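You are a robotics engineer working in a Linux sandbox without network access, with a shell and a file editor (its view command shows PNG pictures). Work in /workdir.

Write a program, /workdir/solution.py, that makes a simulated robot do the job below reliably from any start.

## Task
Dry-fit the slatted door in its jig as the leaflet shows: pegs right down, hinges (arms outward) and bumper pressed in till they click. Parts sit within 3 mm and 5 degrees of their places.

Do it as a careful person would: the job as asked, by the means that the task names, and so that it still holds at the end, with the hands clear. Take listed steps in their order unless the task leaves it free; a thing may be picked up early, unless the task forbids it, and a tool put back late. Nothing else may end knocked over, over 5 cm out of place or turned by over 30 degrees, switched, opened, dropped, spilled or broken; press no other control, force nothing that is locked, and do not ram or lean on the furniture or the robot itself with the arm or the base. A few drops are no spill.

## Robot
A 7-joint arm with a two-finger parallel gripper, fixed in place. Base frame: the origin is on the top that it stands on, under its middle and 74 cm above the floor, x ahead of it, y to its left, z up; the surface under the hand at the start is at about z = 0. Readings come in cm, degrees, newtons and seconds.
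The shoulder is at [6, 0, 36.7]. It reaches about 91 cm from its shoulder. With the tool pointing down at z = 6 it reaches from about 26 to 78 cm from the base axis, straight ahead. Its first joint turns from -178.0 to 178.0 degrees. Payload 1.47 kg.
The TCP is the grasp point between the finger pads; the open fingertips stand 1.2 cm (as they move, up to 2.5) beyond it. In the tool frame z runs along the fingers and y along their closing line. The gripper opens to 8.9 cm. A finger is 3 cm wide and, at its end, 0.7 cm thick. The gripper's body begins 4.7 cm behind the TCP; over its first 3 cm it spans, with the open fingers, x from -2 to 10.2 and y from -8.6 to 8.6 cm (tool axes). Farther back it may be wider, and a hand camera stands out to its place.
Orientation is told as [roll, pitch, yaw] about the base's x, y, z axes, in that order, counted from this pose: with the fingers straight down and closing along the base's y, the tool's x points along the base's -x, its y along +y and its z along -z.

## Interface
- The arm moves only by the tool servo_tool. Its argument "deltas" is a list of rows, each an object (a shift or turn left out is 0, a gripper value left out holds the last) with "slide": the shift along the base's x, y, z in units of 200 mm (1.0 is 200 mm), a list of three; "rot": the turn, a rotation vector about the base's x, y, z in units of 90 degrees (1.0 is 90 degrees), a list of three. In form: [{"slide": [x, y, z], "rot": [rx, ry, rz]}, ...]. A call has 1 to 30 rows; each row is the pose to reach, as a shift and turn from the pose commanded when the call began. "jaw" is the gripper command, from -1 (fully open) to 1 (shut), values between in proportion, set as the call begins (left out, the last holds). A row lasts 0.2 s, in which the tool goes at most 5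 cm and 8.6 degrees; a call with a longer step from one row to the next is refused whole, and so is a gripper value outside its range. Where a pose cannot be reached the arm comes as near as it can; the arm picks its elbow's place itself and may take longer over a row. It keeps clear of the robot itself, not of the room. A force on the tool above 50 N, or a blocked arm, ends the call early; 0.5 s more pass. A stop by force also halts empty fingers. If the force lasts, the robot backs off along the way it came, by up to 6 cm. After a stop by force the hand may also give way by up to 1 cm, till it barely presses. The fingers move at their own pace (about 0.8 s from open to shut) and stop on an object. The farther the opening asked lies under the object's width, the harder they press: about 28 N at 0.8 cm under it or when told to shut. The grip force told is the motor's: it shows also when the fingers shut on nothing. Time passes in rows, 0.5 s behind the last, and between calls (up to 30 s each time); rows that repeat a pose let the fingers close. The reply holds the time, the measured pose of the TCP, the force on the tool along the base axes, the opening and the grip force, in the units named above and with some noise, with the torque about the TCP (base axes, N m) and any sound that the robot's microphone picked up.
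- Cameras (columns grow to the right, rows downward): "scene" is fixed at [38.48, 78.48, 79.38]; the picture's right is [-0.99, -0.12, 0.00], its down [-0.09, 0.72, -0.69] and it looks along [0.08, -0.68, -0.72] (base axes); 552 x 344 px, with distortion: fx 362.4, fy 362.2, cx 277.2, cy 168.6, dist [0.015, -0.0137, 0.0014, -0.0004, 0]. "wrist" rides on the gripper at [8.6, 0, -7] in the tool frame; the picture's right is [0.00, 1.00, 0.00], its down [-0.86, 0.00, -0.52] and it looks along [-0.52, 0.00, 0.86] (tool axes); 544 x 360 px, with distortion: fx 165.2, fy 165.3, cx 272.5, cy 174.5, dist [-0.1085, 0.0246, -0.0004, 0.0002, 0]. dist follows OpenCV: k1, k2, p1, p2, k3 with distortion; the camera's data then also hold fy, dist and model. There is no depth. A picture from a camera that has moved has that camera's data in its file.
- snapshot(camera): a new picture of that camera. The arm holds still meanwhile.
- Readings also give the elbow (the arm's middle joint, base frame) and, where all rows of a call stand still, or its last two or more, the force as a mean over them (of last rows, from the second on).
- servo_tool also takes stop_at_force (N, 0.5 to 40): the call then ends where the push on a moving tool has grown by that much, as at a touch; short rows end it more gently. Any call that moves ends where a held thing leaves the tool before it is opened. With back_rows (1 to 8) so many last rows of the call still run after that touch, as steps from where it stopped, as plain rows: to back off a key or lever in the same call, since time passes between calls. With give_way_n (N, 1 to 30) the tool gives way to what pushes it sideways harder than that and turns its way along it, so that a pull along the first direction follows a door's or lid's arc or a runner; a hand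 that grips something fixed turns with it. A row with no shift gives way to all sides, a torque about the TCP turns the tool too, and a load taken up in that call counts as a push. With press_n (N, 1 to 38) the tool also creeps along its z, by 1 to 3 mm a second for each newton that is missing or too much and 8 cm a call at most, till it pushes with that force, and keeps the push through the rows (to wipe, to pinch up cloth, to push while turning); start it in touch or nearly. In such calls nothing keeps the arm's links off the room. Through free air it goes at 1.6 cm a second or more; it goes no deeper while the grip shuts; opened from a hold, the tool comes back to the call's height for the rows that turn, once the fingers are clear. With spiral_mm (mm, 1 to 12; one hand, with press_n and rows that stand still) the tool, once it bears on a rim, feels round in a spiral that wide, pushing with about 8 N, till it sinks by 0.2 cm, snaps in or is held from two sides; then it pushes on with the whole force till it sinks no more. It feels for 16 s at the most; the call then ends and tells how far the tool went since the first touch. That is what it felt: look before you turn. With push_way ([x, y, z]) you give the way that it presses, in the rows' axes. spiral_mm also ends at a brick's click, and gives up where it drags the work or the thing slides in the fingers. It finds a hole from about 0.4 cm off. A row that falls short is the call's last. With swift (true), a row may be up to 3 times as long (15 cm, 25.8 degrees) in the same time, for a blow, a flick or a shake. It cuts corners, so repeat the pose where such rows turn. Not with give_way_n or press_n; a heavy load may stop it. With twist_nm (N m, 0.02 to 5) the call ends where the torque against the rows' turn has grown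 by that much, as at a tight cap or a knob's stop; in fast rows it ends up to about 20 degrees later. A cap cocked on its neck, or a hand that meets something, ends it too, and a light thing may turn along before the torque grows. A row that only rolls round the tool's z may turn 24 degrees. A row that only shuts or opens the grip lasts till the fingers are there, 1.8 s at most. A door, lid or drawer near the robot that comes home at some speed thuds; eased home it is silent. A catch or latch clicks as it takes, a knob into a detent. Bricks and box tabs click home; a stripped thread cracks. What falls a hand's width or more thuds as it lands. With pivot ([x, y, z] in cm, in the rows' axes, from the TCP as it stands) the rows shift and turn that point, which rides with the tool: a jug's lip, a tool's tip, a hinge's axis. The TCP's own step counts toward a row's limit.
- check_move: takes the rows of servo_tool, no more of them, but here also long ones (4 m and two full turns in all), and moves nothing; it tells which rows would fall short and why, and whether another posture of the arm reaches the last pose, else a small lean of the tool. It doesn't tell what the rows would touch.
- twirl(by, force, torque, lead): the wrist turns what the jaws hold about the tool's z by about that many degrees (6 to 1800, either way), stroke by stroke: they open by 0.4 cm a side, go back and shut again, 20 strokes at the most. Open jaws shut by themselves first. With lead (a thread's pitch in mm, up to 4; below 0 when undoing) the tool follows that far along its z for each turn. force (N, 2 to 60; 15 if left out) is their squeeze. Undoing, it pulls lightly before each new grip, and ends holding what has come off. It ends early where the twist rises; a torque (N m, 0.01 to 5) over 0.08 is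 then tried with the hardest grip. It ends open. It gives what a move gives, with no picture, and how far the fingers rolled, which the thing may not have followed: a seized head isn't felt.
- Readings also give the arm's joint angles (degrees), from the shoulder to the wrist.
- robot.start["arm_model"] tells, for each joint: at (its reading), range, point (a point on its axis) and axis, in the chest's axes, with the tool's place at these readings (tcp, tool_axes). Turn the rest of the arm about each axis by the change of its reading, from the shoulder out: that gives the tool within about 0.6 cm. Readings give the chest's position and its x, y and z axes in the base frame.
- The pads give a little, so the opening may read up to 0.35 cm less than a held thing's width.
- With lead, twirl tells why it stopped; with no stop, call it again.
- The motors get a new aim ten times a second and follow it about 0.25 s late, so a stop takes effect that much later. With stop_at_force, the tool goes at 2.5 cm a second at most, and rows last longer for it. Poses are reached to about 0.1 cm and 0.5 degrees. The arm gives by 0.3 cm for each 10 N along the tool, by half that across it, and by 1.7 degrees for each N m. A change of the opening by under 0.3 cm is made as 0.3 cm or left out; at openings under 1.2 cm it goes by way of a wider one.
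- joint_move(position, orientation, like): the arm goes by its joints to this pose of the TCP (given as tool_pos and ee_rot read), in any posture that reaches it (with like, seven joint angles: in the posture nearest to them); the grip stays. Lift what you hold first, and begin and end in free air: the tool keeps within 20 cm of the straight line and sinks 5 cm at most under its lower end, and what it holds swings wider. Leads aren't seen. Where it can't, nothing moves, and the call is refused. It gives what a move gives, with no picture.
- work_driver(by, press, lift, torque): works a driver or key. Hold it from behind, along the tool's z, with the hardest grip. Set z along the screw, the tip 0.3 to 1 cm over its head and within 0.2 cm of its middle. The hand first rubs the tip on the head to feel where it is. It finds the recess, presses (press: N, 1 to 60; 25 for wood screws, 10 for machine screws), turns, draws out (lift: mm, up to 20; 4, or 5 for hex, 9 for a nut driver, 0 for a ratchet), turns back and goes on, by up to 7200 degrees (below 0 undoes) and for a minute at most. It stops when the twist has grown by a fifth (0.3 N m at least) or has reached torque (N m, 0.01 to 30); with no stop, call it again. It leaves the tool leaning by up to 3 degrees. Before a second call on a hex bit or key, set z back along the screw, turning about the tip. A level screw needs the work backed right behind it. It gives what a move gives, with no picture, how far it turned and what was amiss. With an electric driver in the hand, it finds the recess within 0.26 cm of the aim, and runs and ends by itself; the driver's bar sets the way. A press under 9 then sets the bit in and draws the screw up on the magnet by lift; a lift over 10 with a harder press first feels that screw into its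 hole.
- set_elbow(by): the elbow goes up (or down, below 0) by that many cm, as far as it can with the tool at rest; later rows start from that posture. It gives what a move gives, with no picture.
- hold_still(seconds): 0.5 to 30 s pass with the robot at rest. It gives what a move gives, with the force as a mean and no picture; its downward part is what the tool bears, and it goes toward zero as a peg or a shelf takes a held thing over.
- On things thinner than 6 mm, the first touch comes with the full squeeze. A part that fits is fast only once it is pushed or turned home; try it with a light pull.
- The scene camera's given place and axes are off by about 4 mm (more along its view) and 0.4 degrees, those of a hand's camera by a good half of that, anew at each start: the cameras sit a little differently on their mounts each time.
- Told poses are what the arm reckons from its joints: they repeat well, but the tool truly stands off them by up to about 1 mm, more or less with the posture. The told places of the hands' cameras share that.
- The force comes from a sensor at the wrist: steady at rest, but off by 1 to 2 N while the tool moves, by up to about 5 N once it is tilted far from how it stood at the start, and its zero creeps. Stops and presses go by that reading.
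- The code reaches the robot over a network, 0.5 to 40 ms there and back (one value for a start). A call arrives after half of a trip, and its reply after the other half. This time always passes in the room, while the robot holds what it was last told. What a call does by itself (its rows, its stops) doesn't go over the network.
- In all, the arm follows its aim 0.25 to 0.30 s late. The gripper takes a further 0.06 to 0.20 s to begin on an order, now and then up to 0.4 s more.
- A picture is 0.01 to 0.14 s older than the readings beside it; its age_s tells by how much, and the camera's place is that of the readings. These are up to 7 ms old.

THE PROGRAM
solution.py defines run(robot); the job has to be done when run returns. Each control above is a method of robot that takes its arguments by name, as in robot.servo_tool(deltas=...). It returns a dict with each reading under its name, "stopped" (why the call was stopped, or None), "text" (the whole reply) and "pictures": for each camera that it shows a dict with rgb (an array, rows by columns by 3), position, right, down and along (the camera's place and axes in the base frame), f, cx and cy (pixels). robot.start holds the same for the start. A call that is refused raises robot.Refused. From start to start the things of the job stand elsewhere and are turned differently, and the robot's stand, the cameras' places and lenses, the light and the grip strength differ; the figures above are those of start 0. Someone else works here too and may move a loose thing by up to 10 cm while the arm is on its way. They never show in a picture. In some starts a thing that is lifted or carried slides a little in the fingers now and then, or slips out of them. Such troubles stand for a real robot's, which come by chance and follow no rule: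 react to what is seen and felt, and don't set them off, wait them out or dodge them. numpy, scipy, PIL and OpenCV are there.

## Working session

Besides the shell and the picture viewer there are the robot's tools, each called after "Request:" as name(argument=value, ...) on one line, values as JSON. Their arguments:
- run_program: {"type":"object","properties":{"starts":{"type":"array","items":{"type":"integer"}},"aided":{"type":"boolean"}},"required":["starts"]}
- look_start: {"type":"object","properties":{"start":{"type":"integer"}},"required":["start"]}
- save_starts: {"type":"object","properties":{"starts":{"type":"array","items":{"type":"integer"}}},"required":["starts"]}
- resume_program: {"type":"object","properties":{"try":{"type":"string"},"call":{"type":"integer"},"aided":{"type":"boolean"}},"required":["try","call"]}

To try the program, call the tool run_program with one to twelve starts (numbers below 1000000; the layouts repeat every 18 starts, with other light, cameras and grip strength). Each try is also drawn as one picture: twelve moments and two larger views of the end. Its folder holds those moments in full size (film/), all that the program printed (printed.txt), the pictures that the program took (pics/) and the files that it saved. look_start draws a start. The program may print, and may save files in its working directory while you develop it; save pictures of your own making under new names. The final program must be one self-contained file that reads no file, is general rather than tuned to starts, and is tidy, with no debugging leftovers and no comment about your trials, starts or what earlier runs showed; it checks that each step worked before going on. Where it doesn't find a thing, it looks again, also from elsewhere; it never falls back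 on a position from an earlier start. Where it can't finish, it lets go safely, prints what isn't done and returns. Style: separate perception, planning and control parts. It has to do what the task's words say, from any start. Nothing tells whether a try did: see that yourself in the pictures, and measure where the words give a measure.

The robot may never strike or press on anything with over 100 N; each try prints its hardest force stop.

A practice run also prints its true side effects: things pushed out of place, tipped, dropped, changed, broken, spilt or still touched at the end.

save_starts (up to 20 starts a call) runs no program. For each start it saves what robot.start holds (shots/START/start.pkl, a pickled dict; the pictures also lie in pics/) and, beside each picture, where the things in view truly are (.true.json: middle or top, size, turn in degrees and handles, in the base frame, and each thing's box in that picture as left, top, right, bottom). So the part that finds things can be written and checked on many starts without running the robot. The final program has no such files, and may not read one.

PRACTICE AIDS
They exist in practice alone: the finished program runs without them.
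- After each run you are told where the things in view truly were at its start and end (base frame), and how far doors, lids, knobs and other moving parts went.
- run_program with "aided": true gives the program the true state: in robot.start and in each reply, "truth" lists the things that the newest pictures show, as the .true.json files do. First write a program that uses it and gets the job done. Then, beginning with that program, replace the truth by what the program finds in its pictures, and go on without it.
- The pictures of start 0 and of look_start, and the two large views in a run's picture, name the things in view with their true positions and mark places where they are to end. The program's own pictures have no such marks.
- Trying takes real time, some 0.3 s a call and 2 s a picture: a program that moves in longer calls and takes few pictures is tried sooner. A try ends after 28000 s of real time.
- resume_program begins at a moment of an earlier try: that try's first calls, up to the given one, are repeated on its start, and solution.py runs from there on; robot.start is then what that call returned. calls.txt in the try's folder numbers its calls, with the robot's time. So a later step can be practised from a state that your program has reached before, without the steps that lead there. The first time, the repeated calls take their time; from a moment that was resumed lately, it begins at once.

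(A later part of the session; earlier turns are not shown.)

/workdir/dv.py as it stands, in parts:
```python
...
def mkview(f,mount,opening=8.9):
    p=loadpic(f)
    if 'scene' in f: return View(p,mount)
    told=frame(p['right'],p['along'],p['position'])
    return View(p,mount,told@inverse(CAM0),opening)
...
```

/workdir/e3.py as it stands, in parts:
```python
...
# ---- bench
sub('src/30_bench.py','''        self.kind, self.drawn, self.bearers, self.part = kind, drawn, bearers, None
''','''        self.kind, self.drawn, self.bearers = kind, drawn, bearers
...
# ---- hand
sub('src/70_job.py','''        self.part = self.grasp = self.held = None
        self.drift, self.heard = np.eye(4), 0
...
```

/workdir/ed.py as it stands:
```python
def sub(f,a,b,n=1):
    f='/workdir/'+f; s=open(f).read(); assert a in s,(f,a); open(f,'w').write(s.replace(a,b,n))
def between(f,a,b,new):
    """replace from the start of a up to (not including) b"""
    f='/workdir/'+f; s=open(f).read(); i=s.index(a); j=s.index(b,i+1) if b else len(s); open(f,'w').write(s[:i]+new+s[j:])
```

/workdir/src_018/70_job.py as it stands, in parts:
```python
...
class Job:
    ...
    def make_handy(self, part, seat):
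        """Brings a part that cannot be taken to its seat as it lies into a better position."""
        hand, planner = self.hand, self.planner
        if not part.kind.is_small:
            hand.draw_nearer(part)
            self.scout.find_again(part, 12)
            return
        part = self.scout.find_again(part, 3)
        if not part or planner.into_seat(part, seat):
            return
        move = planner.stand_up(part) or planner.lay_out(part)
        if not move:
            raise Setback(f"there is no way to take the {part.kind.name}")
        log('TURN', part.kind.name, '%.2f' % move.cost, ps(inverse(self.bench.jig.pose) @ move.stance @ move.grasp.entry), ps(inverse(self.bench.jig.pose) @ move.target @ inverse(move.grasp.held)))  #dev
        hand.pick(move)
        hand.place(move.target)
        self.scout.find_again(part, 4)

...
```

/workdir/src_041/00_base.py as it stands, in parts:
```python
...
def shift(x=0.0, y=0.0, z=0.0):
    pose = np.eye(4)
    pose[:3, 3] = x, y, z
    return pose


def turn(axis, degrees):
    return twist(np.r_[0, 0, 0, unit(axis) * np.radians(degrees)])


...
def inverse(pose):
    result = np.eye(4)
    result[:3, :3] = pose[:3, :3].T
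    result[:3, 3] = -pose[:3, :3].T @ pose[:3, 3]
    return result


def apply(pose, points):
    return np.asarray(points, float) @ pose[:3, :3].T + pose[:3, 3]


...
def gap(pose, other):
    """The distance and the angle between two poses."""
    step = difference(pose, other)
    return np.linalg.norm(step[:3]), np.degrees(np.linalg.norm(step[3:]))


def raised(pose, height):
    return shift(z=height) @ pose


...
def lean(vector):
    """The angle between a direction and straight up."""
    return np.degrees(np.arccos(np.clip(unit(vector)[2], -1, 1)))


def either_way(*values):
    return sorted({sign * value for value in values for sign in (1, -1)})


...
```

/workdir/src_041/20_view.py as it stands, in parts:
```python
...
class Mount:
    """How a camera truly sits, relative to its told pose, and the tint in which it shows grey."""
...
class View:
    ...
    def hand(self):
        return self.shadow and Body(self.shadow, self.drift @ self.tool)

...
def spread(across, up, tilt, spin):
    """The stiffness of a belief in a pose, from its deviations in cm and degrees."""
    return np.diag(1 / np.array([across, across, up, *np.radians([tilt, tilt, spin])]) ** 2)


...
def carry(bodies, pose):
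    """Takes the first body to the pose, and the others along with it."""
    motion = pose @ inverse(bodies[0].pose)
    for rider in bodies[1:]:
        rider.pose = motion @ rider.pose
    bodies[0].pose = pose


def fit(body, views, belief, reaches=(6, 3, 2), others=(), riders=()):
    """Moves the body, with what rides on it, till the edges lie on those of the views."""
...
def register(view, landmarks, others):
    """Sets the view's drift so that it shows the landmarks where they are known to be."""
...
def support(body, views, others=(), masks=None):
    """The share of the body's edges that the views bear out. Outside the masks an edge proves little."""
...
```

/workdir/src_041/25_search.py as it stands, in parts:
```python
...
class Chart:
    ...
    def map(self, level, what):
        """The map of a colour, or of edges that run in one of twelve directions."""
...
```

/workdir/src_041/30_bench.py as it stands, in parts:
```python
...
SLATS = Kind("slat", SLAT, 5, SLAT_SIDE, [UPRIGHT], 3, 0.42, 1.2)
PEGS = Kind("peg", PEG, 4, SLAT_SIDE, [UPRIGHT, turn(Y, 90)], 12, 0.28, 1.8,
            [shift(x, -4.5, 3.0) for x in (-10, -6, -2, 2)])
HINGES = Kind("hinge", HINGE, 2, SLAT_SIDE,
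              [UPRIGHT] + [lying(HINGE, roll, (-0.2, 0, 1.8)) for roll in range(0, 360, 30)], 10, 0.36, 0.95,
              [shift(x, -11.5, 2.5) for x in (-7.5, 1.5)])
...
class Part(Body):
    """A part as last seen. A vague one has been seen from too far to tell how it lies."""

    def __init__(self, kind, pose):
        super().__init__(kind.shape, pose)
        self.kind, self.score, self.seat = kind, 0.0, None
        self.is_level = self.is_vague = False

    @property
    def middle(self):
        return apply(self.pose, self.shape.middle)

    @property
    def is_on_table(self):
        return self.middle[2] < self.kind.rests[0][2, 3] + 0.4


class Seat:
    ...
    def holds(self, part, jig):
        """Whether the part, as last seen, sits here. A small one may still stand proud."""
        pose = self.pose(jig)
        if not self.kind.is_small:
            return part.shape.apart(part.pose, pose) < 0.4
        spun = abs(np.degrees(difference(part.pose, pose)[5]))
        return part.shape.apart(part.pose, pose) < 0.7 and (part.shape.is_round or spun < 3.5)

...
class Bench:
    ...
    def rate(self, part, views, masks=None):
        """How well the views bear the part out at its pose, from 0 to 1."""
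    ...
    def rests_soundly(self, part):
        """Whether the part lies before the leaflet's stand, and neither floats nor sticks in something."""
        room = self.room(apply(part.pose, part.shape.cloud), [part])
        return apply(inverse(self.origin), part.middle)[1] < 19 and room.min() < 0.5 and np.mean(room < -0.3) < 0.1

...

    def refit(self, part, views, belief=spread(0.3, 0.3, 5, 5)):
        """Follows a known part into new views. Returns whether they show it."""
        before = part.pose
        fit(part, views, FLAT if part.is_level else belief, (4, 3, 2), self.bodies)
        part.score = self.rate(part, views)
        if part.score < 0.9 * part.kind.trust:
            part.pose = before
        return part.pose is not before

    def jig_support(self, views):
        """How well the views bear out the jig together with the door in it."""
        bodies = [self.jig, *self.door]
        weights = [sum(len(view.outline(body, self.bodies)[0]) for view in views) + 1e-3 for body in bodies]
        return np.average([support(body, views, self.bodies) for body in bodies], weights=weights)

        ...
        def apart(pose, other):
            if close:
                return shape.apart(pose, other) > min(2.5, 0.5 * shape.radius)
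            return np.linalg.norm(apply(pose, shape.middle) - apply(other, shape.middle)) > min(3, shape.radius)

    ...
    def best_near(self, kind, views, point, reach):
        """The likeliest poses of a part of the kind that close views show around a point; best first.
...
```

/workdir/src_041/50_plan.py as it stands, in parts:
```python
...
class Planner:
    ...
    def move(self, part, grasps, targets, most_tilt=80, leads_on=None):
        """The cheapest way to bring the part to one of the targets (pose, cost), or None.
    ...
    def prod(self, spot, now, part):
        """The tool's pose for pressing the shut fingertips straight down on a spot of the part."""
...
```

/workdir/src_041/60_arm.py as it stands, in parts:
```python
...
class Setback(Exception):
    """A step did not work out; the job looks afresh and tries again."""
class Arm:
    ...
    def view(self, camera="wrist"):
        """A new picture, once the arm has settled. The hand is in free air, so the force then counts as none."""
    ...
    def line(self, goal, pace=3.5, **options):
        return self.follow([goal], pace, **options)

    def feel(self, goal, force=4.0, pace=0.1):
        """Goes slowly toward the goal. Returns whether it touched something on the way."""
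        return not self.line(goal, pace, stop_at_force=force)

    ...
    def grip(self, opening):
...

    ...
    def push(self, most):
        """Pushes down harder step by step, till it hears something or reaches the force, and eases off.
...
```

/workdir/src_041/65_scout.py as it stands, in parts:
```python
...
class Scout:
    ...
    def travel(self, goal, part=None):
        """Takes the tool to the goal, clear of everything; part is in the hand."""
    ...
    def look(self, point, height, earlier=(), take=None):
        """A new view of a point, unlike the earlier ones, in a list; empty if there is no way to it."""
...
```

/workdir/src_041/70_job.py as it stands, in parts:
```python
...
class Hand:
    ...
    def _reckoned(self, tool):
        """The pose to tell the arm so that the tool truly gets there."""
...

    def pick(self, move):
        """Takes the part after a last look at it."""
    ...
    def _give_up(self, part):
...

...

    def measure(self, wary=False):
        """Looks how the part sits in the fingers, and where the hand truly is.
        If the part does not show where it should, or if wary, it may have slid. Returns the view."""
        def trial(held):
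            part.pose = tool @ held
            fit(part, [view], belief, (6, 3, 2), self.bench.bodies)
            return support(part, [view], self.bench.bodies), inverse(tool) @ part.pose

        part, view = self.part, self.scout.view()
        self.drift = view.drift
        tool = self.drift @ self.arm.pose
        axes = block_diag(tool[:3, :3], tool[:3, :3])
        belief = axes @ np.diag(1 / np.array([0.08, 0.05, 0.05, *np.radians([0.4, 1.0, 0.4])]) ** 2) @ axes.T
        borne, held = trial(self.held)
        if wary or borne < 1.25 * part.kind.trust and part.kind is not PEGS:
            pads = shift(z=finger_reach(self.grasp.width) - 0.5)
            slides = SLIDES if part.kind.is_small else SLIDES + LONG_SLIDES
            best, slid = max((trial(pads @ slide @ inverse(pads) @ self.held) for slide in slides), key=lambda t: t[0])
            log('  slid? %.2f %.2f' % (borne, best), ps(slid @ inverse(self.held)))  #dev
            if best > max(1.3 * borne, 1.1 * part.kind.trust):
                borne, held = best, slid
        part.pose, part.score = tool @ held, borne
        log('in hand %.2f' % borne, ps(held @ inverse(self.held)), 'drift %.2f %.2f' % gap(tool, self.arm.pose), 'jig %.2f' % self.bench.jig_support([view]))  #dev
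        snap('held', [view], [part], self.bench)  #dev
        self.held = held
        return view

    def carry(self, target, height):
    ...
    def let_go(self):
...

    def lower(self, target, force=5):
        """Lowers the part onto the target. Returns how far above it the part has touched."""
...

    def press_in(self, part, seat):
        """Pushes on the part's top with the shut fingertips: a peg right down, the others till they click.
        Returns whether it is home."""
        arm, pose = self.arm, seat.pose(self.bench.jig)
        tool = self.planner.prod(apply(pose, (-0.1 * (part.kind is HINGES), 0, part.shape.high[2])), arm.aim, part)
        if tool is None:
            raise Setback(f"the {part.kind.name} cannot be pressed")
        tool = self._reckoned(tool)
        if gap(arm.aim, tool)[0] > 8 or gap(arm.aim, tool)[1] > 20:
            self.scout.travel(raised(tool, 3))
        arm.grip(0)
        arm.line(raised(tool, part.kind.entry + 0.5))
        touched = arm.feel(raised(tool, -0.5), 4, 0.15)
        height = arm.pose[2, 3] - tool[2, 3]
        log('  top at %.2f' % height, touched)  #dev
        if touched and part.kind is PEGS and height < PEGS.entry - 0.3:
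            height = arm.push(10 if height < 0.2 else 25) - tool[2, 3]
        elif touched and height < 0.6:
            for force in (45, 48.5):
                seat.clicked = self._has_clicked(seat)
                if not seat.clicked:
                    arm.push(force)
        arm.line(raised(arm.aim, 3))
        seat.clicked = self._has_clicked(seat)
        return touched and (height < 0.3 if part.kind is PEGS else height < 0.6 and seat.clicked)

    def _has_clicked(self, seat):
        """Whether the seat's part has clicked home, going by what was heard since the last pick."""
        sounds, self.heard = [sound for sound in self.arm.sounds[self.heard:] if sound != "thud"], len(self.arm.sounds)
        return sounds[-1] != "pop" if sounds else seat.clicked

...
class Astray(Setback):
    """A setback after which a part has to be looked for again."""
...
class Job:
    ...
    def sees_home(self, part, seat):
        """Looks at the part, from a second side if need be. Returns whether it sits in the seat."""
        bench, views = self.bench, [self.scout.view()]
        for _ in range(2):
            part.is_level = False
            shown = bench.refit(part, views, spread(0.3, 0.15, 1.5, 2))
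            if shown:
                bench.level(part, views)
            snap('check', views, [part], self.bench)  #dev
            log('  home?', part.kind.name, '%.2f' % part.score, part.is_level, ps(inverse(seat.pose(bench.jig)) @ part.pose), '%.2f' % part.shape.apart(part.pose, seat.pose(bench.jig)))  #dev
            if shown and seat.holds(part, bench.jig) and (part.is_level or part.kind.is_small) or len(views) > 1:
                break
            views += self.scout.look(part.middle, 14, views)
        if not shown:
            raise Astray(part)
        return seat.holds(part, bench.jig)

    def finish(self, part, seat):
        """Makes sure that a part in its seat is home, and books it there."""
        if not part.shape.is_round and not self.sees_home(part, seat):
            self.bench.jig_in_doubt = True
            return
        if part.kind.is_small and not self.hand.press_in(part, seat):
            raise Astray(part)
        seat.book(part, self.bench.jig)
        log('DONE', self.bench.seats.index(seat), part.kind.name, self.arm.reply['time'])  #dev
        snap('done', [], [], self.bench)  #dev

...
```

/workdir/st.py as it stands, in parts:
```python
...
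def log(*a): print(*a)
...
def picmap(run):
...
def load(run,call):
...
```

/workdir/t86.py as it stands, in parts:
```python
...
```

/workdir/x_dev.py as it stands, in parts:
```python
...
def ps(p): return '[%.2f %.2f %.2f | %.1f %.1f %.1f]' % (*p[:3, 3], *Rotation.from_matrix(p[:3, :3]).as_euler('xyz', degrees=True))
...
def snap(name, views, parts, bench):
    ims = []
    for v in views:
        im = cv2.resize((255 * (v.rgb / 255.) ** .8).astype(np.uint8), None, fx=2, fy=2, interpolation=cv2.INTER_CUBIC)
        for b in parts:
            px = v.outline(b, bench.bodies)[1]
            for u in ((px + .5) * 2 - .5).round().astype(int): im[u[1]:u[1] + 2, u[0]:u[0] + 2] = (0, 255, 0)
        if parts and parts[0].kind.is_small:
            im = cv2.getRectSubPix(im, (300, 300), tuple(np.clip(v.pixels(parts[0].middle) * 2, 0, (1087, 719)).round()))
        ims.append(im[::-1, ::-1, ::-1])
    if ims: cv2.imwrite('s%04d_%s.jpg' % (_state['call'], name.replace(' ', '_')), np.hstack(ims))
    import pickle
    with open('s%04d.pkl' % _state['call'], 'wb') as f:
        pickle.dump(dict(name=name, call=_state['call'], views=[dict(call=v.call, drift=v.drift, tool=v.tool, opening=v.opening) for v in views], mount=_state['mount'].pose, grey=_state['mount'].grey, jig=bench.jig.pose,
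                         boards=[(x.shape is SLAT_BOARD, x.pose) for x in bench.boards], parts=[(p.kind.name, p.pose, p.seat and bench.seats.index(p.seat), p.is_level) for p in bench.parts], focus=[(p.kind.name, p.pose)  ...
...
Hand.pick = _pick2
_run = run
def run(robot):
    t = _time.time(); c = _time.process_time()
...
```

View /workdir/v/a.png

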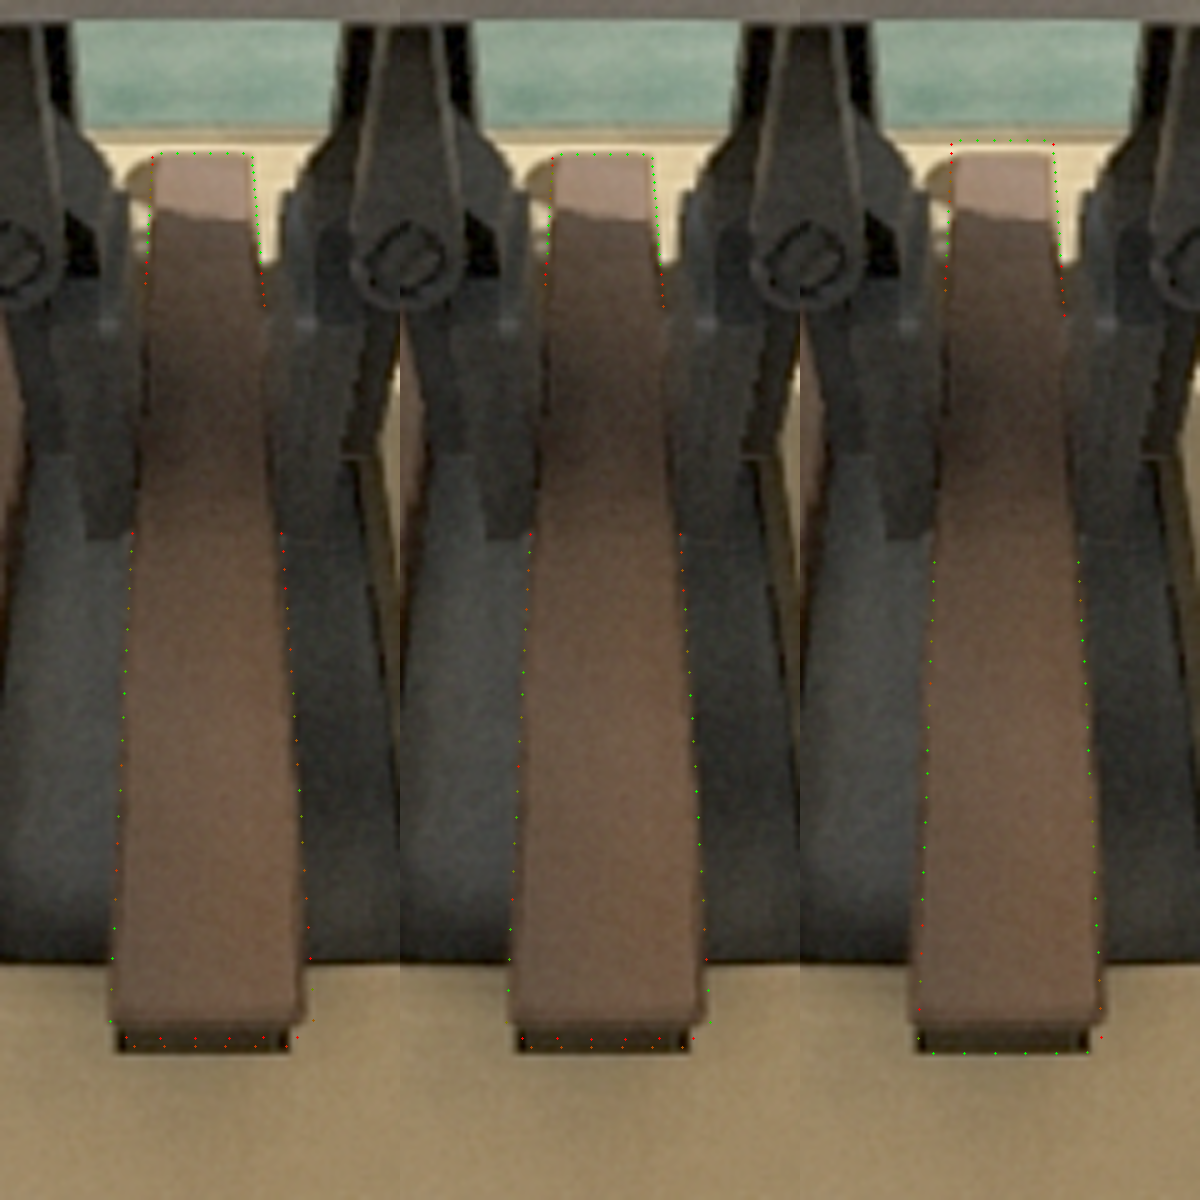

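```bash
cd /workdir && cat > t96.py <<'EOF'
from st import *
for c in (381,590,592,595):
    b,V,F=load('042_start177',c); p=F[0]
    if p in b.parts: b.parts.remove(p)
    p.seat=None
    seat=b.seats[12]; seat.part=None; s=seat.pose(b.jig)
    masks=b.masks(V)
    print(c,len(V))
    for name,pose in (('home',s),('left up',s@shift(-.3,0,.6)@turn(Y,4.3)),('right up',s@shift(.3,0,.6)@turn(Y,-4.3))):
        q=Part(SLATS,pose); r0=b.rate(q,V,masks)
        fit(q,V,spread(0.3,0.15,1.5,2),(4,3,2),b.bodies)
        print('  ',name,'%.2f -> %.2f  nomask %.2f sup %.2f'%(r0,b.rate(q,V,masks),b.rate(q,V),support(q,V,b.bodies)),ps(inverse(s)@q.pose),b.rests_soundly(q))
    if c==590:
        for q in b.best_near(SLATS,V,s[:3,3],14)[:6]: print('   cand %.2f'%q.score,ps(inverse(s)@q.pose))
EOF
python3 t96.py; sed -n '/def prod/,/def rake/p' src/50_plan.py; sed -n '/def into_seat/,/def stand_up/p' src/50_plan.py; sed -n 40,90p src/48_grasps.py
```

```text
    def prod(self, spot, now, part):
        """The tool's pose for pressing the shut fingertips straight down on a spot of the part."""
        for pitch, spin in itertools.product((0, 10, 20), (0, 90, -90, 180, 45, -45, 135, -135)):
            tool = tool_pose(spot, heading(np.cross(Z, now[:3, 1])) + 180 + spin) @ shift(z=-finger_reach(0))
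            out = self.kinematics.outward(spot)
            tool = shift(*spot) @ turn(np.cross(Z, out), pitch) @ shift(*-spot) @ tool
            if self.bench.room(apply(tool, hand_points(0)), [part]).min() > 0.3 and self.posture(tool) is not None:
                return tool
        return None

    def free_spots(self, part):
        """On each board the two open places that are handiest for the arm, with what it costs to go there."""
        chosen, disc = [], patch(-1, 1, -1, 1, 0, 0.25) * (part.shape.radius + 2.5)
        for board in self.bench.boards:
            spots = [spot for spot in apply(board.pose, patch(-7, 7, -9, 9, BOARD_TOP, 3.5))
                     if self.bench.room(spot + disc + Z, [part]).min() > 0.9]
            spots.sort(key=lambda spot: abs(np.linalg.norm(self.kinematics.outward(spot)) - 48)
                       + 0.2 * np.linalg.norm(spot - part.place))
            chosen += spots[:1] + [spot for spot in spots if np.linalg.norm(spot - spots[0]) > 8][:1]
        return [(spot, np.linalg.norm(spot - part.place) / 60) for spot in chosen]

    def stand_up(self, part, spots):
        """A move that stands a lying part on its foot at one of the spots."""
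        targets = [(shift(*spot) @ turn(Z, spin) @ part.kind.rests[0], cost)
                   for spot, cost in spots for spin in range(0, 360, 30)]
        return spots and self.move(part, FROM_THE_SIDE[part.kind], targets, 66)

    def lay_out(self, part, spots):
        """A move that lays a part at one of the spots, turned so that it can be stood up from there.
        A bumper that stands on its head is let go leaning so far that it tips onto its side."""
        @functools.lru_cache(maxsize=None)
        def can_stand_up(number):
            place, bed, _ = beds[number]
            for wobble in either_way(6):
                lies, part.pose = part.pose, place @ turn(Z, wobble) @ bed
                sequel, part.pose = self.stand_up(part, spots), lies
                if not sequel:
                    return False
            return True

        beds = [(shift(*spot) @ turn(Z, heading(self.kinematics.outward(spot)) + off), bed,
                 cost + abs(abs(off) - 90) / 400 + lean(bed[:3, 2]) / 40)
                for spot, cost in spots for bed in part.kind.beds
                for off in range(-180, 180, 15 if part.kind is BUMPERS else 45)]
        tipping = part.kind is BUMPERS and lean(part.pose[:3, 2]) > 150
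        rolls = (UPRIGHT, HALF_TURN) if part.shape.is_round else (UPRIGHT,)
        targets = [(place @ (resting(BUMPER, turn(Y, 118)) if tipping else bed) @ roll, cost)
                   for place, bed, cost in beds for roll in rolls]
        plan = functools.partial(self.move, part, FROM_THE_SIDE[part.kind], targets, 66 if tipping else 58)
        return beds and (plan(lambda k: can_stand_up(k // len(rolls))) or plan())

    def fetch(self, part, spots):
        """A move that lifts a bar off the table by an end and lays it at one of the spots, the hand unturned."""
        for cost, grasp, stance in self._ways_to_take(part, BY_AN_END.get(part.kind, [])):
            tool = stance @ grasp.entry
            for spot, _ in spots if self._tightness(tool, grasp, part, stance) is not None else ():
                target = frame((tool @ grasp.held)[:3, 0], Z, spot) @ part.kind.rests[0]
                if self._tightness(target @ inverse(grasp.held), grasp, part, target) is not None:
                    return Move(part, grasp, stance, target, cost)
        return None

    def _ways_to_shove(self, point, lengths):
        """The level ways from a point that keep off the table's edges, each with how often it has been in vain."""
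        for facing, length in itertools.product(range(0, 360, 15), lengths):
            way = length * turn(Z, heading(self.bench.jig.pose[:3, 0]) + facing)[:3, 0]
            before, after = np.abs(apply(inverse(self.bench.origin), np.array([point, point + way]))[:, :2])
            if (after < np.maximum((52, 15), before + 0.1)).all():
                yield way, sum(np.linalg.norm(point - spot) < 1.5 and unit(way) @ unit(other) > 0.9
                               for spot, other in self.shoves)

    def _room_along(self, points, way, part):
        """The least room that the points have on a straight way, the part aside."""
        swept = points + np.linspace(0, 1, 2 + int(2 * np.linalg.norm(way)))[:, None, None] * way
        return self.bench.room(swept.reshape(-1, 3), [part]).min()

    def rake(self, part):
    def into_seat(self, part, seat):
        pose = seat.pose(self.bench.jig)
        if part.shape.is_round:
            targets = [(pose @ turn(Z, spin), 0.2 * (spin % 90 > 0)) for spin in range(0, 360, 45)]
        else:
            targets = [(pose @ twin, 0) for twin in part.shape.twins if twin[2, 2] > 0]
        return self.move(part, FROM_ABOVE[part.kind], targets)

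    def prod(self, spot, now, part):
        """The tool's pose for pressing the shut fingertips straight down on a spot of the part."""
        for pitch, spin in itertools.product((0, 10, 20), (0, 90, -90, 180, 45, -45, 135, -135)):
            tool = tool_pose(spot, heading(np.cross(Z, now[:3, 1])) + 180 + spin) @ shift(z=-finger_reach(0))
            out = self.kinematics.outward(spot)
            tool = shift(*spot) @ turn(np.cross(Z, out), pitch) @ shift(*-spot) @ tool
            if self.bench.room(apply(tool, hand_points(0)), [part]).min() > 0.3 and self.posture(tool) is not None:
                return tool
        return None

    def free_spots(self, part):
        """On each board the two open places that are handiest for the arm, with what it costs to go there."""
        chosen, disc = [], patch(-1, 1, -1, 1, 0, 0.25) * (part.shape.radius + 2.5)
        for board in self.bench.boards:
            spots = [spot for spot in apply(board.pose, patch(-7, 7, -9, 9, BOARD_TOP, 3.5))
                     if self.bench.room(spot + disc + Z, [part]).min() > 0.9]
            spots.sort(key=lambda spot: abs(np.linalg.norm(self.kinematics.outward(spot)) - 48)
                       + 0.2 * np.linalg.norm(spot - part.place))
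            chosen += spots[:1] + [spot for spot in spots if np.linalg.norm(spot - spots[0]) > 8][:1]
        return [(spot, np.linalg.norm(spot - part.place) / 60) for spot in chosen]

    def stand_up(self, part, spots):
            grasps.append(Grasp(tool_at(askew, swept, width) @ flip, np.ptp(swept[:, 1]) + 2 * spare,
                                inverse(tool_at(tips, sure, width) @ flip), width, cost + 0.025 * abs(roll)))
    return grasps


def stile_grasps(shape):
    return grasps_of(shape, [X], [(0, y, 0.9) for y in either_way(0, 2.09, 4.18, 6.26)], either_way(0, 15), (0.95, 0.6))


def end_grasps(shape, places):
    """Slanting grasps toward a bar's ends, in which the pads' lower corners bite that far under its top."""
    spots = [(x, 0, shape.high[2]) for x in either_way(*places)]
    grasps = [grasp for pitch in np.radians((30, 45, 55)) for bite in (0.95, 0.7, 0.5)
              for grasp in grasps_of(shape, [Y], spots, either_way(np.degrees(pitch)),
                                     [(bite - 1.5 * np.sin(pitch)) / np.cos(pitch)], rolls=either_way(0, 15, 28, 33),
                                     spare=0.45)]
    return [grasp for grasp in grasps if grasp.opening < 7.4]


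BY_AN_END = {RAILS: end_grasps(RAIL, (3, 6, 8.5)), SLATS: end_grasps(SLAT, (1.5, 5))}
FROM_ABOVE = {
    HINGE_STILES: stile_grasps(HINGE_STILE),
    BUMPER_STILES: stile_grasps(BUMPER_STILE),
    RAILS: grasps_of(RAIL, [Y], [(x, 0, 0.9) for x in either_way(0, 2, 4)], either_way(0, 15), (0.95, 0.6)),
    SLATS: grasps_of(SLAT, [Y], [(x, 0, 0.58) for x in either_way(0, 2.5, 4.8)], either_way(0, 15), (0.85, 0.5),
                     spare=0.55),
    PEGS: grasps_of(PEG, [Y], [(0, 0, 1.8)], either_way(0, 10, 20), (1.4, 1.0)),
    HINGES: grasps_of(HINGE, [X, Y], [(-0.5, 0, 5.03)], either_way(0, 15, 25), (2.1,)),
    BUMPERS: (grasps_of(BUMPER, [Y], [(0, 0, 0.98)], either_way(0, 10), (0.72, 0.5))
              + grasps_of(BUMPER, [Y], [(0, 0, 0.98)], either_way(22), (0.6, 0.45), either_way(1))),
}
FROM_THE_SIDE = {
    PEGS: (grasps_of(PEG, [Y], [(0, 0, z) for z in (0, 0.8, 1.5)], either_way(30, 45, 60, 90),
                     (-0.9, -0.6, -0.3, 0, 0.25))
           + grasps_of(PEG, [Z], [(0, 0, 0)], [0], (0.25, 0), either_way(0, 1.0, 1.3))
           + grasps_of(PEG, [Y], [(0, 0, z) for z in either_way(0, 1.5)], [90], (0.25,), spare=0.25)),
    HINGES: (grasps_of(HINGE, [X, Y], [(-0.45, 0, 3.6)], either_way(35, 45, 55, 65, 75, 90, 105),
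                       (-0.75, -0.5, -0.25, 0.1, 0.5, 0.9), rolls=either_way(0, 12, 24), spare=0.5)
             + grasps_of(HINGE, [Z], [(0, 0, 0)], either_way(180, 168, 156, 144), (-0.45, -0.65), either_way(0, 0.8),
                         spare=0.5)),
    BUMPERS: (grasps_of(BUMPER, [Y], [(0, 0, 0.5)], either_way(26, 30), (0.18, 0.11, 0.04), either_way(0.8, 0.9))
              + grasps_of(BUMPER, [Y], [(0, 0, 0.5)], either_way(60, 75, 90, 105, 120, 135), (0.55, 0.35, 0.2),
                          either_way(0, 0.9, 1.4), spare=0.45)
              + grasps_of(BUMPER, [Y], [(0, 0, 0.5)], either_way(170, 180), (0.3, 0.05), either_way(0.9))
              + grasps_of(BUMPER, [Z], [(0, 0, 0)], [0], (0.55, 0.3), either_way(0, 0.6, 1.1))
              + grasps_of(BUMPER, [Y], [(0, 0, 0.5)], [90], (0.35,), either_way(0, 0.6, 1.3), spare=0.22)
              + grasps_of(BUMPER, [Z], [(0, 0, 0)], [0], (0.3, -0.2), either_way(0, 0.6, 1.3), spare=0.22)
              + grasps_of(BUMPER, [Z], [(0, 0, 0.5)], [0], (-0.35, -0.5))),
}

Traceback (most recent call last):
  File "/workdir/t96.py", line 3, in <module>
    b,V,F=load('042_start177',c); p=F[0]
                                    ~^^^
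IndexError: list index out of range
```

```bash
cd /workdir && cat >> st.py <<'EOF'
def view_at(run,call,b,mountfrom,opening):
    run=glob.glob('/workdir/runs/%s*'%run)[0]; pm=picmap(run)
    s=pickle.load(open(run+'/s%04d.pkl'%mountfrom,'rb')); m=Mount(); m.pose,m.grey=s['mount'],s['grey']
    off=sum(1 for l in open(run+'/log.txt') if 'no swing' in l and int(l.split()[0])<=call)
    v=mkview(pm[call if call in pm else call-off],m,opening); register(v,b.landmarks,b.bodies); return v
EOF
cat > t96.py <<'EOF'
from st import *
R='042_start177'
for c,cs,op in ((381,[381],3.1),(590,None,0),(592,None,0),(595,[592,595],8.9)):
    b,V,F=load(R,c)
    seat=b.seats[12]; p=seat.part or F[0]
    if p in b.parts: b.parts.remove(p)
    p.seat=None; seat.part=None; s=seat.pose(b.jig)
    if cs: V=[view_at(R,k,b,c,op) for k in cs]
    masks=b.masks(V)
    print(c,len(V))
    for name,pose in (('home',s),('left up',s@shift(-.3,0,.6)@turn(Y,4.3)),('right up',s@shift(.3,0,.6)@turn(Y,-4.3))):
        q=Part(SLATS,pose); r0=b.rate(q,V,masks)
        fit(q,V,spread(0.3,0.15,1.5,2),(4,3,2),b.bodies)
        print('  ',name,'%.2f -> %.2f  nomask %.2f sup %.2f'%(r0,b.rate(q,V,masks),b.rate(q,V),support(q,V,b.bodies)),ps(inverse(s)@q.pose),b.rests_soundly(q))
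    if c==590:
        for q in b.best_near(SLATS,V,s[:3,3],14)[:6]: print('   cand %.2f'%q.score,ps(inverse(s)@q.pose))
EOF
python3 t96.py
```

```text
381 1
   home 0.32 -> 0.36  nomask 0.49 sup 0.52 [0.11 -0.05 -0.05 | 0.02 -0.22 -0.71] True
   left up 0.39 -> 0.53  nomask 0.60 sup 0.64 [-0.39 -0.07 0.55 | -0.00 4.38 -0.47] True
   right up 0.25 -> 0.39  nomask 0.56 sup 0.60 [0.14 -0.01 0.55 | -0.01 -4.50 0.00] True
590 2
   home 0.30 -> 0.34  nomask 0.47 sup 0.51 [0.06 0.01 0.12 | -0.09 0.54 -0.48] True
   left up 0.44 -> 0.46  nomask 0.61 sup 0.68 [-0.37 -0.03 0.49 | 0.19 4.79 0.04] True
   right up 0.09 -> 0.24  nomask 0.34 sup 0.38 [0.06 -0.07 0.63 | 0.05 -3.47 -1.03] True
   cand 0.45 [0.04 0.03 0.00 | -0.00 -0.00 -0.82]
   cand 0.38 [4.24 0.01 0.10 | 5.11 4.30 0.09]
   cand 0.33 [0.02 -4.11 0.08 | 0.26 1.02 -0.13]
   cand 0.31 [0.48 0.01 0.44 | -5.27 -5.33 179.83]
   cand 0.00 [0.71 -12.59 -0.07 | -0.66 -0.36 0.64]
592 1
   home 0.27 -> 0.40  nomask 0.56 sup 0.62 [0.05 -0.18 0.01 | 0.34 0.70 1.30] True
   left up 0.46 -> 0.47  nomask 0.59 sup 0.65 [-0.37 0.02 0.57 | 0.09 4.26 0.35] True
   right up 0.08 -> 0.39  nomask 0.56 sup 0.61 [0.07 0.01 0.59 | -0.02 -3.57 2.59] True
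595 2
   home 0.26 -> 0.34  nomask 0.48 sup 0.52 [0.05 0.01 0.15 | -0.17 0.46 -0.39] True
   left up 0.46 -> 0.43  nomask 0.56 sup 0.62 [-0.39 -0.02 0.51 | 0.08 4.95 -0.07] True
   right up 0.09 -> 0.24  nomask 0.33 sup 0.36 [0.06 -0.05 0.58 | 0.10 -3.51 -0.93] True
```

```bash
cd /workdir && cat > t97.py <<'EOF'
import glob,sys
for d in sorted(glob.glob('runs/03[3-9]*/log.txt')+glob.glob('runs/04*/log.txt')):
    cur=None
    for l in open(d):
        w=l.split()
        if len(w)<2: continue
        if w[1] in('MOVE','TURN'):
            if cur and 'slid' in cur: print(cur)
            cur='%s %s %s'%(d[5:-8],w[0],w[2]) if w[2] in('slat','rail') or w[3]=='stile' else None; continue
        if cur is None: continue
        if w[1]=='slid?': cur+=' slid(%s>%s)'%(w[2],w[3])
        elif w[1]=='in': cur+=' [%s %s p%s]'%(w[4][1:],w[6],w[9])
        elif w[1]=='lowered': cur+='L'+w[5]
        elif w[1]=='spiral': cur+=' sp'+w[2]
        elif w[1]=='home?': cur+=' home %s/%s'%(w[-10] if 0 else [x for x in w[2:] if x[0]=='0'][0],w[-1])
        elif w[1] in('DONE','SETBACK'):
            if 'slid' in cur: print(cur,w[1])
            cur=None
EOF
python3 t97.py | cut -c1-230; python3 t86.py slat | tail -12
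```

```text
035_start128 419 slat slid(0.42>0.63) [-0.01 0.35 p-0.3]L1.07 sp-0.06 home 0.59/0.18 DONE
035_start128 447 slat slid(0.48>0.49) [-0.00 0.01 p0.1]L1.21 sp0.07 home 0.65/0.28 DONE
035_start128 495 slat slid(0.43>0.51) [0.00 0.01 p0.2]L1.14 sp0.00 home 0.59/0.15 home 0.59/0.37 DONE
035_start130 289 slat [0.00 -0.00 p-0.7]L0.44 sp0.32 slid(0.55>0.72) [0.65 0.02 p-5.7]L1.45 sp0.85 slid(0.48>0.71) [0.27 0.36 p-5.7]L0.98 sp0.40 slid(0.16>0.74) [-0.18 0.01 p-5.8]L-0.05 SETBACK
035_start131 285 slat [-0.03 0.01 p0.1]L1.13 sp0.44 slid(0.52>0.66) [0.05 0.01 p-0.6]L0.99 sp-0.07 home 0.65/0.17 DONE
036_start135 316 slat [0.01 0.01 p0.0]L1.24 sp0.65 slid(0.19>0.70) [-0.04 0.37 p-5.3]L-0.23 home 0.63/0.16 DONE
036_start135 349 slat slid(0.50>0.67) [0.29 0.37 p-5.3]L0.79 sp-0.41 home 0.64/0.13 DONE
036_start143 301 slat slid(0.52>0.69) [0.29 0.38 p-5.7]L0.21 home 0.61/0.20 DONE
037_start129 163 rail slid(0.14>0.26) [0.06 -0.04 p-0.5]L0.06
038_start146 257 slat slid(0.47>0.55) [-0.00 0.01 p0.1]L0.07 home 0.62/0.13 DONE
038_start153 159 rail slid(0.35>0.70) [-0.00 0.44 p0.8]L0.25 sp0.00 home 0.86/0.14 DONE
038_start160 126 rail [0.01 0.06 p-0.3]L0.57 sp0.42 slid(0.86>0.86) [-0.12 -0.08 p2.8]L1.02 sp-0.13 home 0.80/0.24 DONE
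041_start1011 92 rail [0.03 0.07 p-1.4]L0.90 sp0.29 slid(0.58>0.90) [-0.06 0.30 p1.9]L0.52 sp-0.17 home 0.86/0.11 DONE
042_start169 63 bumper slid(0.41>0.80) [-0.03 0.42 p-0.2]L0.09 home 0.77/0.13 DONE
042_start169 81 rail slid(0.47>0.80) [-0.01 0.45 p-0.2]L0.11 home 0.79/0.05 DONE
042_start169 217 slat slid(0.49>0.68) [0.28 0.38 p-5.1]L-0.18 home 0.71/0.20 DONE
042_start169 287 slat slid(0.42>0.53) [0.00 -0.00 p-0.5]L1.44 sp0.34 slid(0.51>0.67) [0.01 0.35 p-0.2]L1.09 sp-0.06 home 0.65/0.19 DONE
042_start172 95 rail [0.06 0.03 p-0.2]L0.55 sp0.51 slid(0.88>0.88) [-0.08 -0.03 p2.3]L0.52 sp-0.16 home 0.86/0.12 DONE
042_start172 371 slat [0.01 0.01 p-0.2]L1.31 sp0.73 slid(0.17>0.71) [-0.16 0.38 p-5.5]L-0.26 home 0.68/0.07 DONE
042_start177 361 slat slid(0.51>0.68) [0.26 0.38 p-5.2]L0.82 sp0.22 home 0.49/0.32 DONE
040_start1019 0 
040_start1022 0 
041_start1011 0 
041_start1015 0 
041_start1017 0 
041_start1020 0 
042_start166 5  244:h0.65 L1.21 sp0.09 ok8| 272:h0.56 L0.63 sp-0.04 ok9| .| .| .
042_start167 6  .| .| FAIL slipped out| .| .| .
042_start169 5  .| .| .| .| 298:h0.42 L1.44 sp0.34 304:h0.67 L1.09 sp-0.06 ok12
042_start172 5  .| .| 322:h0.60 L1.24 sp0.10 ok10| 353:h0.60 L1.21 sp0.09 ok11| 383:h0.57 L1.31 sp0.73 389:h0.71 L-0.26 ok12
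042_start177 5  .| .| .| 343:h0.66 L0.57 sp-0.11 ok11| 372:h0.68 L0.82 sp0.22 ok12
042_start179 5  280:h0.68 L1.17 sp-0.02 ok8| 308:h0.65 L1.15 sp0.02 ok9| .| .| .
```

```bash
cd /workdir && python3 - <<'EOF'
from ed import *
f='src/70_job.py'
between(f,"    def measure(self, wary=False):","        axes = block_diag(tool",'''    def measure(self, wary=False):
        """Looks how the part sits in the fingers, and where the hand truly is. Returns the view.
        If the part does not show where it should, or if wary, it may have slid.
        A bar's ends are easily taken for those of the seat behind them, so it is seen before two backgrounds."""
        def trial(held):
            part.pose = tool @ held
            fit(part, views, belief, (6, 3, 2), self.bench.bodies)
            return support(part, views, self.bench.bodies), inverse(tool) @ part.pose

        part, start, views = self.part, self.arm.aim, []
        for stop in (start,) if part.kind.is_small else (raised(start @ shift(0.8), 0.6), start):
            self.arm.line(stop)
            views.append(self.scout.view())
        self.drift = views[-1].drift
        tool = self.drift @ self.arm.pose
        views[0].drift = tool @ inverse(views[0].tool)
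''')
sub(f,'''        snap('held', [view], [part], self.bench)  #dev
        self.held = held
        return view
''','''        snap('held', views, [part], self.bench)  #dev
        self.held = held
        return views[-1]
''')
sub(f,"'jig %.2f' % self.bench.jig_support([view]))  #dev\n        snap('held', views","'jig %.2f' % self.bench.jig_support(views[-1:]))  #dev\n        snap('held', views")
between(f,"    def press_in(self, part, seat):","    def _has_clicked",'''    def _touch(self, part, seat):
        """Sets the shut fingertips on the part's top. Returns how high the tool would be were the part home."""
        arm, pose = self.arm, seat.pose(self.bench.jig)
        tool = self.planner.prod(apply(pose, (-0.1 * (part.kind is HINGES), 0, part.shape.high[2])), arm.aim, part)
        if tool is None:
            raise Setback(f"the {part.kind.name} cannot be pressed")
        tool = self._reckoned(tool)
        if gap(arm.aim, tool)[0] > 9 or gap(arm.aim, tool)[1] > 20:
            self.scout.travel(raised(tool, 3))
        arm.grip(0)
        arm.line(raised(tool, part.kind.entry + 0.5))
        if not arm.feel(raised(tool, -0.5), 4, 0.15):
            self._give_up(part)
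        log('  top at %.2f' % (arm.pose[2, 3] - tool[2, 3]), part.kind.name, '%.0f' % lean(-tool[:3, 2]))  #dev
        return tool[2, 3]

    def feel_height(self, part, seat):
        """How far above its seat a wooden part lies. Leaning fingertips meet it with a corner."""
        home, pose = self._touch(part, seat), self.arm.pose
        self.arm.line(raised(self.arm.aim, 3))
        return pose[2, 3] - home - 1.5 * abs(pose[2, 0]) - 0.7 * abs(pose[2, 1])

    def press_in(self, part, seat):
        """Pushes a peg right down, and a hinge or the bumper in till it clicks. Returns whether it is home."""
        arm, home = self.arm, self._touch(part, seat)
        height = arm.pose[2, 3] - home
        if part.kind is PEGS and height < PEGS.entry - 0.3:
            height = arm.push(10 if height < 0.2 else 25) - home
        elif height < 0.6:
            for force in (45, 48.5):
                seat.clicked = self._has_clicked(seat)
                if not seat.clicked:
                    arm.push(force)
        arm.line(raised(arm.aim, 3))
        seat.clicked = self._has_clicked(seat)
        return height < 0.3 if part.kind is PEGS else height < 0.6 and seat.clicked

''')
sub(f,'''            part.is_level = False
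            shown''','''            part.is_level = part.is_perched = False
            shown''')
sub(f,'''        if part.kind.is_small and not self.hand.press_in(part, seat):
            raise Astray(part)
        seat.book''','''        if not part.kind.is_small:
            height = self.hand.feel_height(part, seat)
            if height > 0.27:
                views = self.scout.look(part.middle, 14)
                return self.bench.perch(part, height, views + self.scout.look(part.middle, 14, views))
        elif not self.hand.press_in(part, seat):
            raise Astray(part)
        seat.book''')
sub(f,'''        """Makes sure that a part in its seat is home, and books it there."""''','''        """Makes sure by sight and by touch that a part in its seat is home, and books it there."""''')
f='src/30_bench.py'
sub(f,'''    """A part as last seen. A vague one has been seen from too far to tell how it lies."""''','''    """A part as last seen. A vague one has been seen from too far to tell how it lies;
    a perched one has been felt to lie too high in its seat."""''')
sub(f,"self.is_level = self.is_vague = False","self.is_level = self.is_vague = self.is_perched = False")
sub(f,"return part.shape.apart(part.pose, pose) < 0.4","return part.shape.apart(part.pose, pose) < 0.4 and not part.is_perched")
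sub(f,"FLAT if part.is_level else belief","FLAT if part.is_level or part.is_perched else belief")
sub(f,'''    def refit(self, part, views''','''    def perch(self, part, height, views):
        """Finds out which side of a bar has caught on something, given how far that holds its middle up."""
        def trial(tilt):
            part.pose = felt @ tilt
            fit(part, views, spread(0.3, 0.08, 1, 2), (4, 3, 2), self.bodies)
            log('  perch %.2f' % self.rate(part, views), ps(inverse(felt) @ part.pose))  #dev
            return self.rate(part, views), part.pose

        felt, slopes = raised(part.pose, height - 0.1), np.degrees(np.arctan(height / part.shape.high))
        tilts = [turn(axis, angle) for axis, slope in zip((Y, X), slopes) for angle in either_way(0, slope)]
        part.score, part.pose = max(map(trial, tilts), key=lambda found: found[0])
        part.is_level, part.is_perched = False, True
        snap('perch', views, [part], self)  #dev

    def refit(self, part, views''')
EOF
sed -i "s/with open('s%04d.pkl' % _state\['call'\], 'wb') as f:/with open('s%04d.pkl' % _state['call'], 'wb') as f:/" x_dev.py
grep -n "def either_way" -A4 src/00_base.py; grep -n "def follow" -A16 src/60_arm.py | head -20; grep -n "is_level" src/*.py | cut -c1-150; cat mk.py; sed -n '/def _ways_to_take/,/def into_seat/p' src/50_plan.py
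```

```text
99:def either_way(*values):
100-    return sorted({sign * value for value in values for sign in (1, -1)})
101-
102-
103-def wrap(degrees):
68:    def follow(self, waypoints, pace=3.5, **options):
69-        """Goes through the poses at up to pace cm a row. Returns whether it got to the last."""
70-        waypoints = list(waypoints)
71-        while waypoints:
72-            poses, last = [], self.aim
73-            while waypoints and len(poses) < 30:
74-                (distance, angle), step = gap(waypoints[0], last), difference(waypoints[0], last)
75-                count = int(np.ceil(max(distance / pace, angle / 8) - 1e-6))
76-                poses += [moved(last, step * k / count) for k in range(1, count + 1)]
77-                if len(poses) <= 30:
78-                    last = waypoints.pop(0)
79-            if poses and not self._servo(poses[:30], **options):
80-                return False
81-        return True
82-
83-    def line(self, goal, pace=3.5, **options):
84-        return self.follow([goal], pace, **options)
src/30_bench.py:56:        self.is_level = self.is_vague = self.is_perched = False
src/30_bench.py:226:        best, part.is_level = 0.86 * support(part, views, others), False
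src/30_bench.py:233:                    best, part.pose, part.is_level = borne, trial.pose, True
src/30_bench.py:246:        part.is_level, part.is_perched = False, True
src/30_bench.py:252:        fit(part, views, FLAT if part.is_level or part.is_perched else belief, (4, 3, 2), self.bodies)
src/70_job.py:51:        squarely = part.shape.is_round or part.is_level and gap(grasp.entry @ grasp.held, UPRIGHT)[1] < 5
src/70_job.py:291:            part.is_level = part.is_perched = False
src/70_job.py:296:            log('  home?', part.kind.name, '%.2f' % part.score, part.is_level, ps(inverse(seat.pose(bench.jig)) @ part.pose), '%.2f'
src/70_job.py:297:            if shown and seat.holds(part, bench.jig) and (part.is_level or part.kind.is_small) or len(views) > 1:
"""mk.py [run call] [python statements appended]"""
import sys,glob,pickle,base64
s=''.join(open(f).read() for f in sorted(glob.glob('/workdir/src/*.py')))+open('/workdir/x_dev.py').read()
a=sys.argv[1:]
if len(a)>1 and a[1].isdigit():
    st=pickle.load(open(glob.glob('/workdir/runs/%s*'%a[0])[0]+'/s%04d.pkl'%int(a[1]),'rb')); st['call']=int(a[1])
    s+='RESUME = %r\n'%base64.b64encode(pickle.dumps(st)).decode(); a=a[2:]
s+='\n'.join(a)+'\n'
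compile(s,'s','exec'); open('/workdir/solution.py','w').write(s)
    def _ways_to_take(self, part, grasps):
        """The grasps with the part's stances, as (cost, grasp, stance); cheapest first."""
        failed = [grasp for grasp, place in self.misses if grasp in grasps and np.linalg.norm(place - part.place) < 2]
        ways = [(grasp.cost + cost + sum(map(grasp.is_like, failed)), grasp, stance)
                for grasp in grasps for stance, cost in self.stances(part)
                if lean(-(stance @ grasp.entry)[:3, 2]) < 70]
        return sorted(ways, key=lambda way: way[0])

    def move(self, part, grasps, targets, most_tilt=80, leads_on=None):
        """The cheapest way to bring the part to one of the targets (pose, cost), or None.
        leads_on tells, by a target's number, whether it is of any use."""
        def end(grasp, k):
            return targets[k][0] @ inverse(grasp.held)

        def can_turn_to(grasp, k):
            key = k, *grasp.held[:3, :3].round(2).flat
            if key not in reached:
                tool = end(grasp, k)
                reached[key] = apply(tool, HAND_BODY)[:, 2].min() > 0 and self.posture(tool) is not None
            return reached[key]

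        best, tried, reached = None, 0, {}
        downward, useful = np.array([target[2, :3] for target, _ in targets]), np.ones(len(targets), bool)
        for least, grasp, stance in self._ways_to_take(part, grasps):
            if tried > 24 or best and (least > best.cost or tried > 8):
                break
            tool = stance @ grasp.entry
            fitting = np.flatnonzero(useful & (-downward @ grasp.held[2, :3] > np.cos(np.radians(most_tilt))))
            taking = self._tightness(tool, grasp, part, stance) if len(fitting) else None
            if taking is None:
                continue
            ends = sorted((targets[k][1] + self._strain(end(grasp, k), tool), k) for k in fitting)
            for cost, k in itertools.islice(((cost, k) for cost, k in ends if can_turn_to(grasp, k)), 12):
                leaving = self._tightness(end(grasp, k), grasp, part, targets[k][0])
                if leaving is not None and leads_on:
                    useful[k] = leads_on(k)
                if leaving is not None and useful[k]:
                    tried += 1
                    cost += least + taking + leaving
                    if not best or cost < best.cost:
                        best = Move(part, grasp, stance, targets[k][0], cost)
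                    break
        return best

    def _strain(self, tool, before):
        """What a pose of the tool costs: fingers that point back at the robot, and turning on the way."""
        out = unit(self.kinematics.outward(tool[:3, 3]))
        return 0.5 * (np.linalg.norm(tool[:2, 2]) - tool[:3, 2] @ out) + gap(tool, before)[1] / 600

    def into_seat(self, part, seat):
```

```bash
cd /workdir && python3 - <<'EOF'
from ed import *
f='x_dev.py'
sub(f,"_run = run\n",'''PERCH = {}
_fit3, _sees = Job.fit, Job.sees_home
def _fit4(self, move, seat):
    k = self.bench.seats.index(seat)
    if k not in PERCH: return _fit3(self, move, seat)
    dx, dy, blind = PERCH.pop(k); log('PERCH', k, dx, dy, blind)
    self.hand.pick(move); t = shift(*self.bench.jig.pose[:3, :3] @ (dx, dy, 0)) @ move.target
    self.hand.carry(t, seat.kind.entry + 0.9); self.hand.measure(); self.hand.lower(t, 4); self.hand.let_go()
    move.part.pose = move.target; _state['blind'] = blind
    self.finish(move.part, seat)
Job.fit = _fit4
Job.sees_home = lambda self, part, seat: _state.pop('blind', 0) or _sees(self, part, seat)
_run = run
''')
sub(f,"with open('s%04d.pkl' % _state['call'], 'wb') as f:","with open('s%04d.pkl' % _state['call'], 'wb') as f:")
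EOF
python3 mk.py 'MAXSET=8' 'SKIP=[4,5,6,7,13,14,15]' 'PERCH={0:(0.35,0,1),1:(0,0.4,1),2:(0.35,0,1),3:(0,-0.35,1),8:(0.3,0,1),9:(-0.3,0,0),10:(0,0.3,1),12:(-0.25,0,1)}' && python3 -c "import solution"
```

```text
(no output)
```

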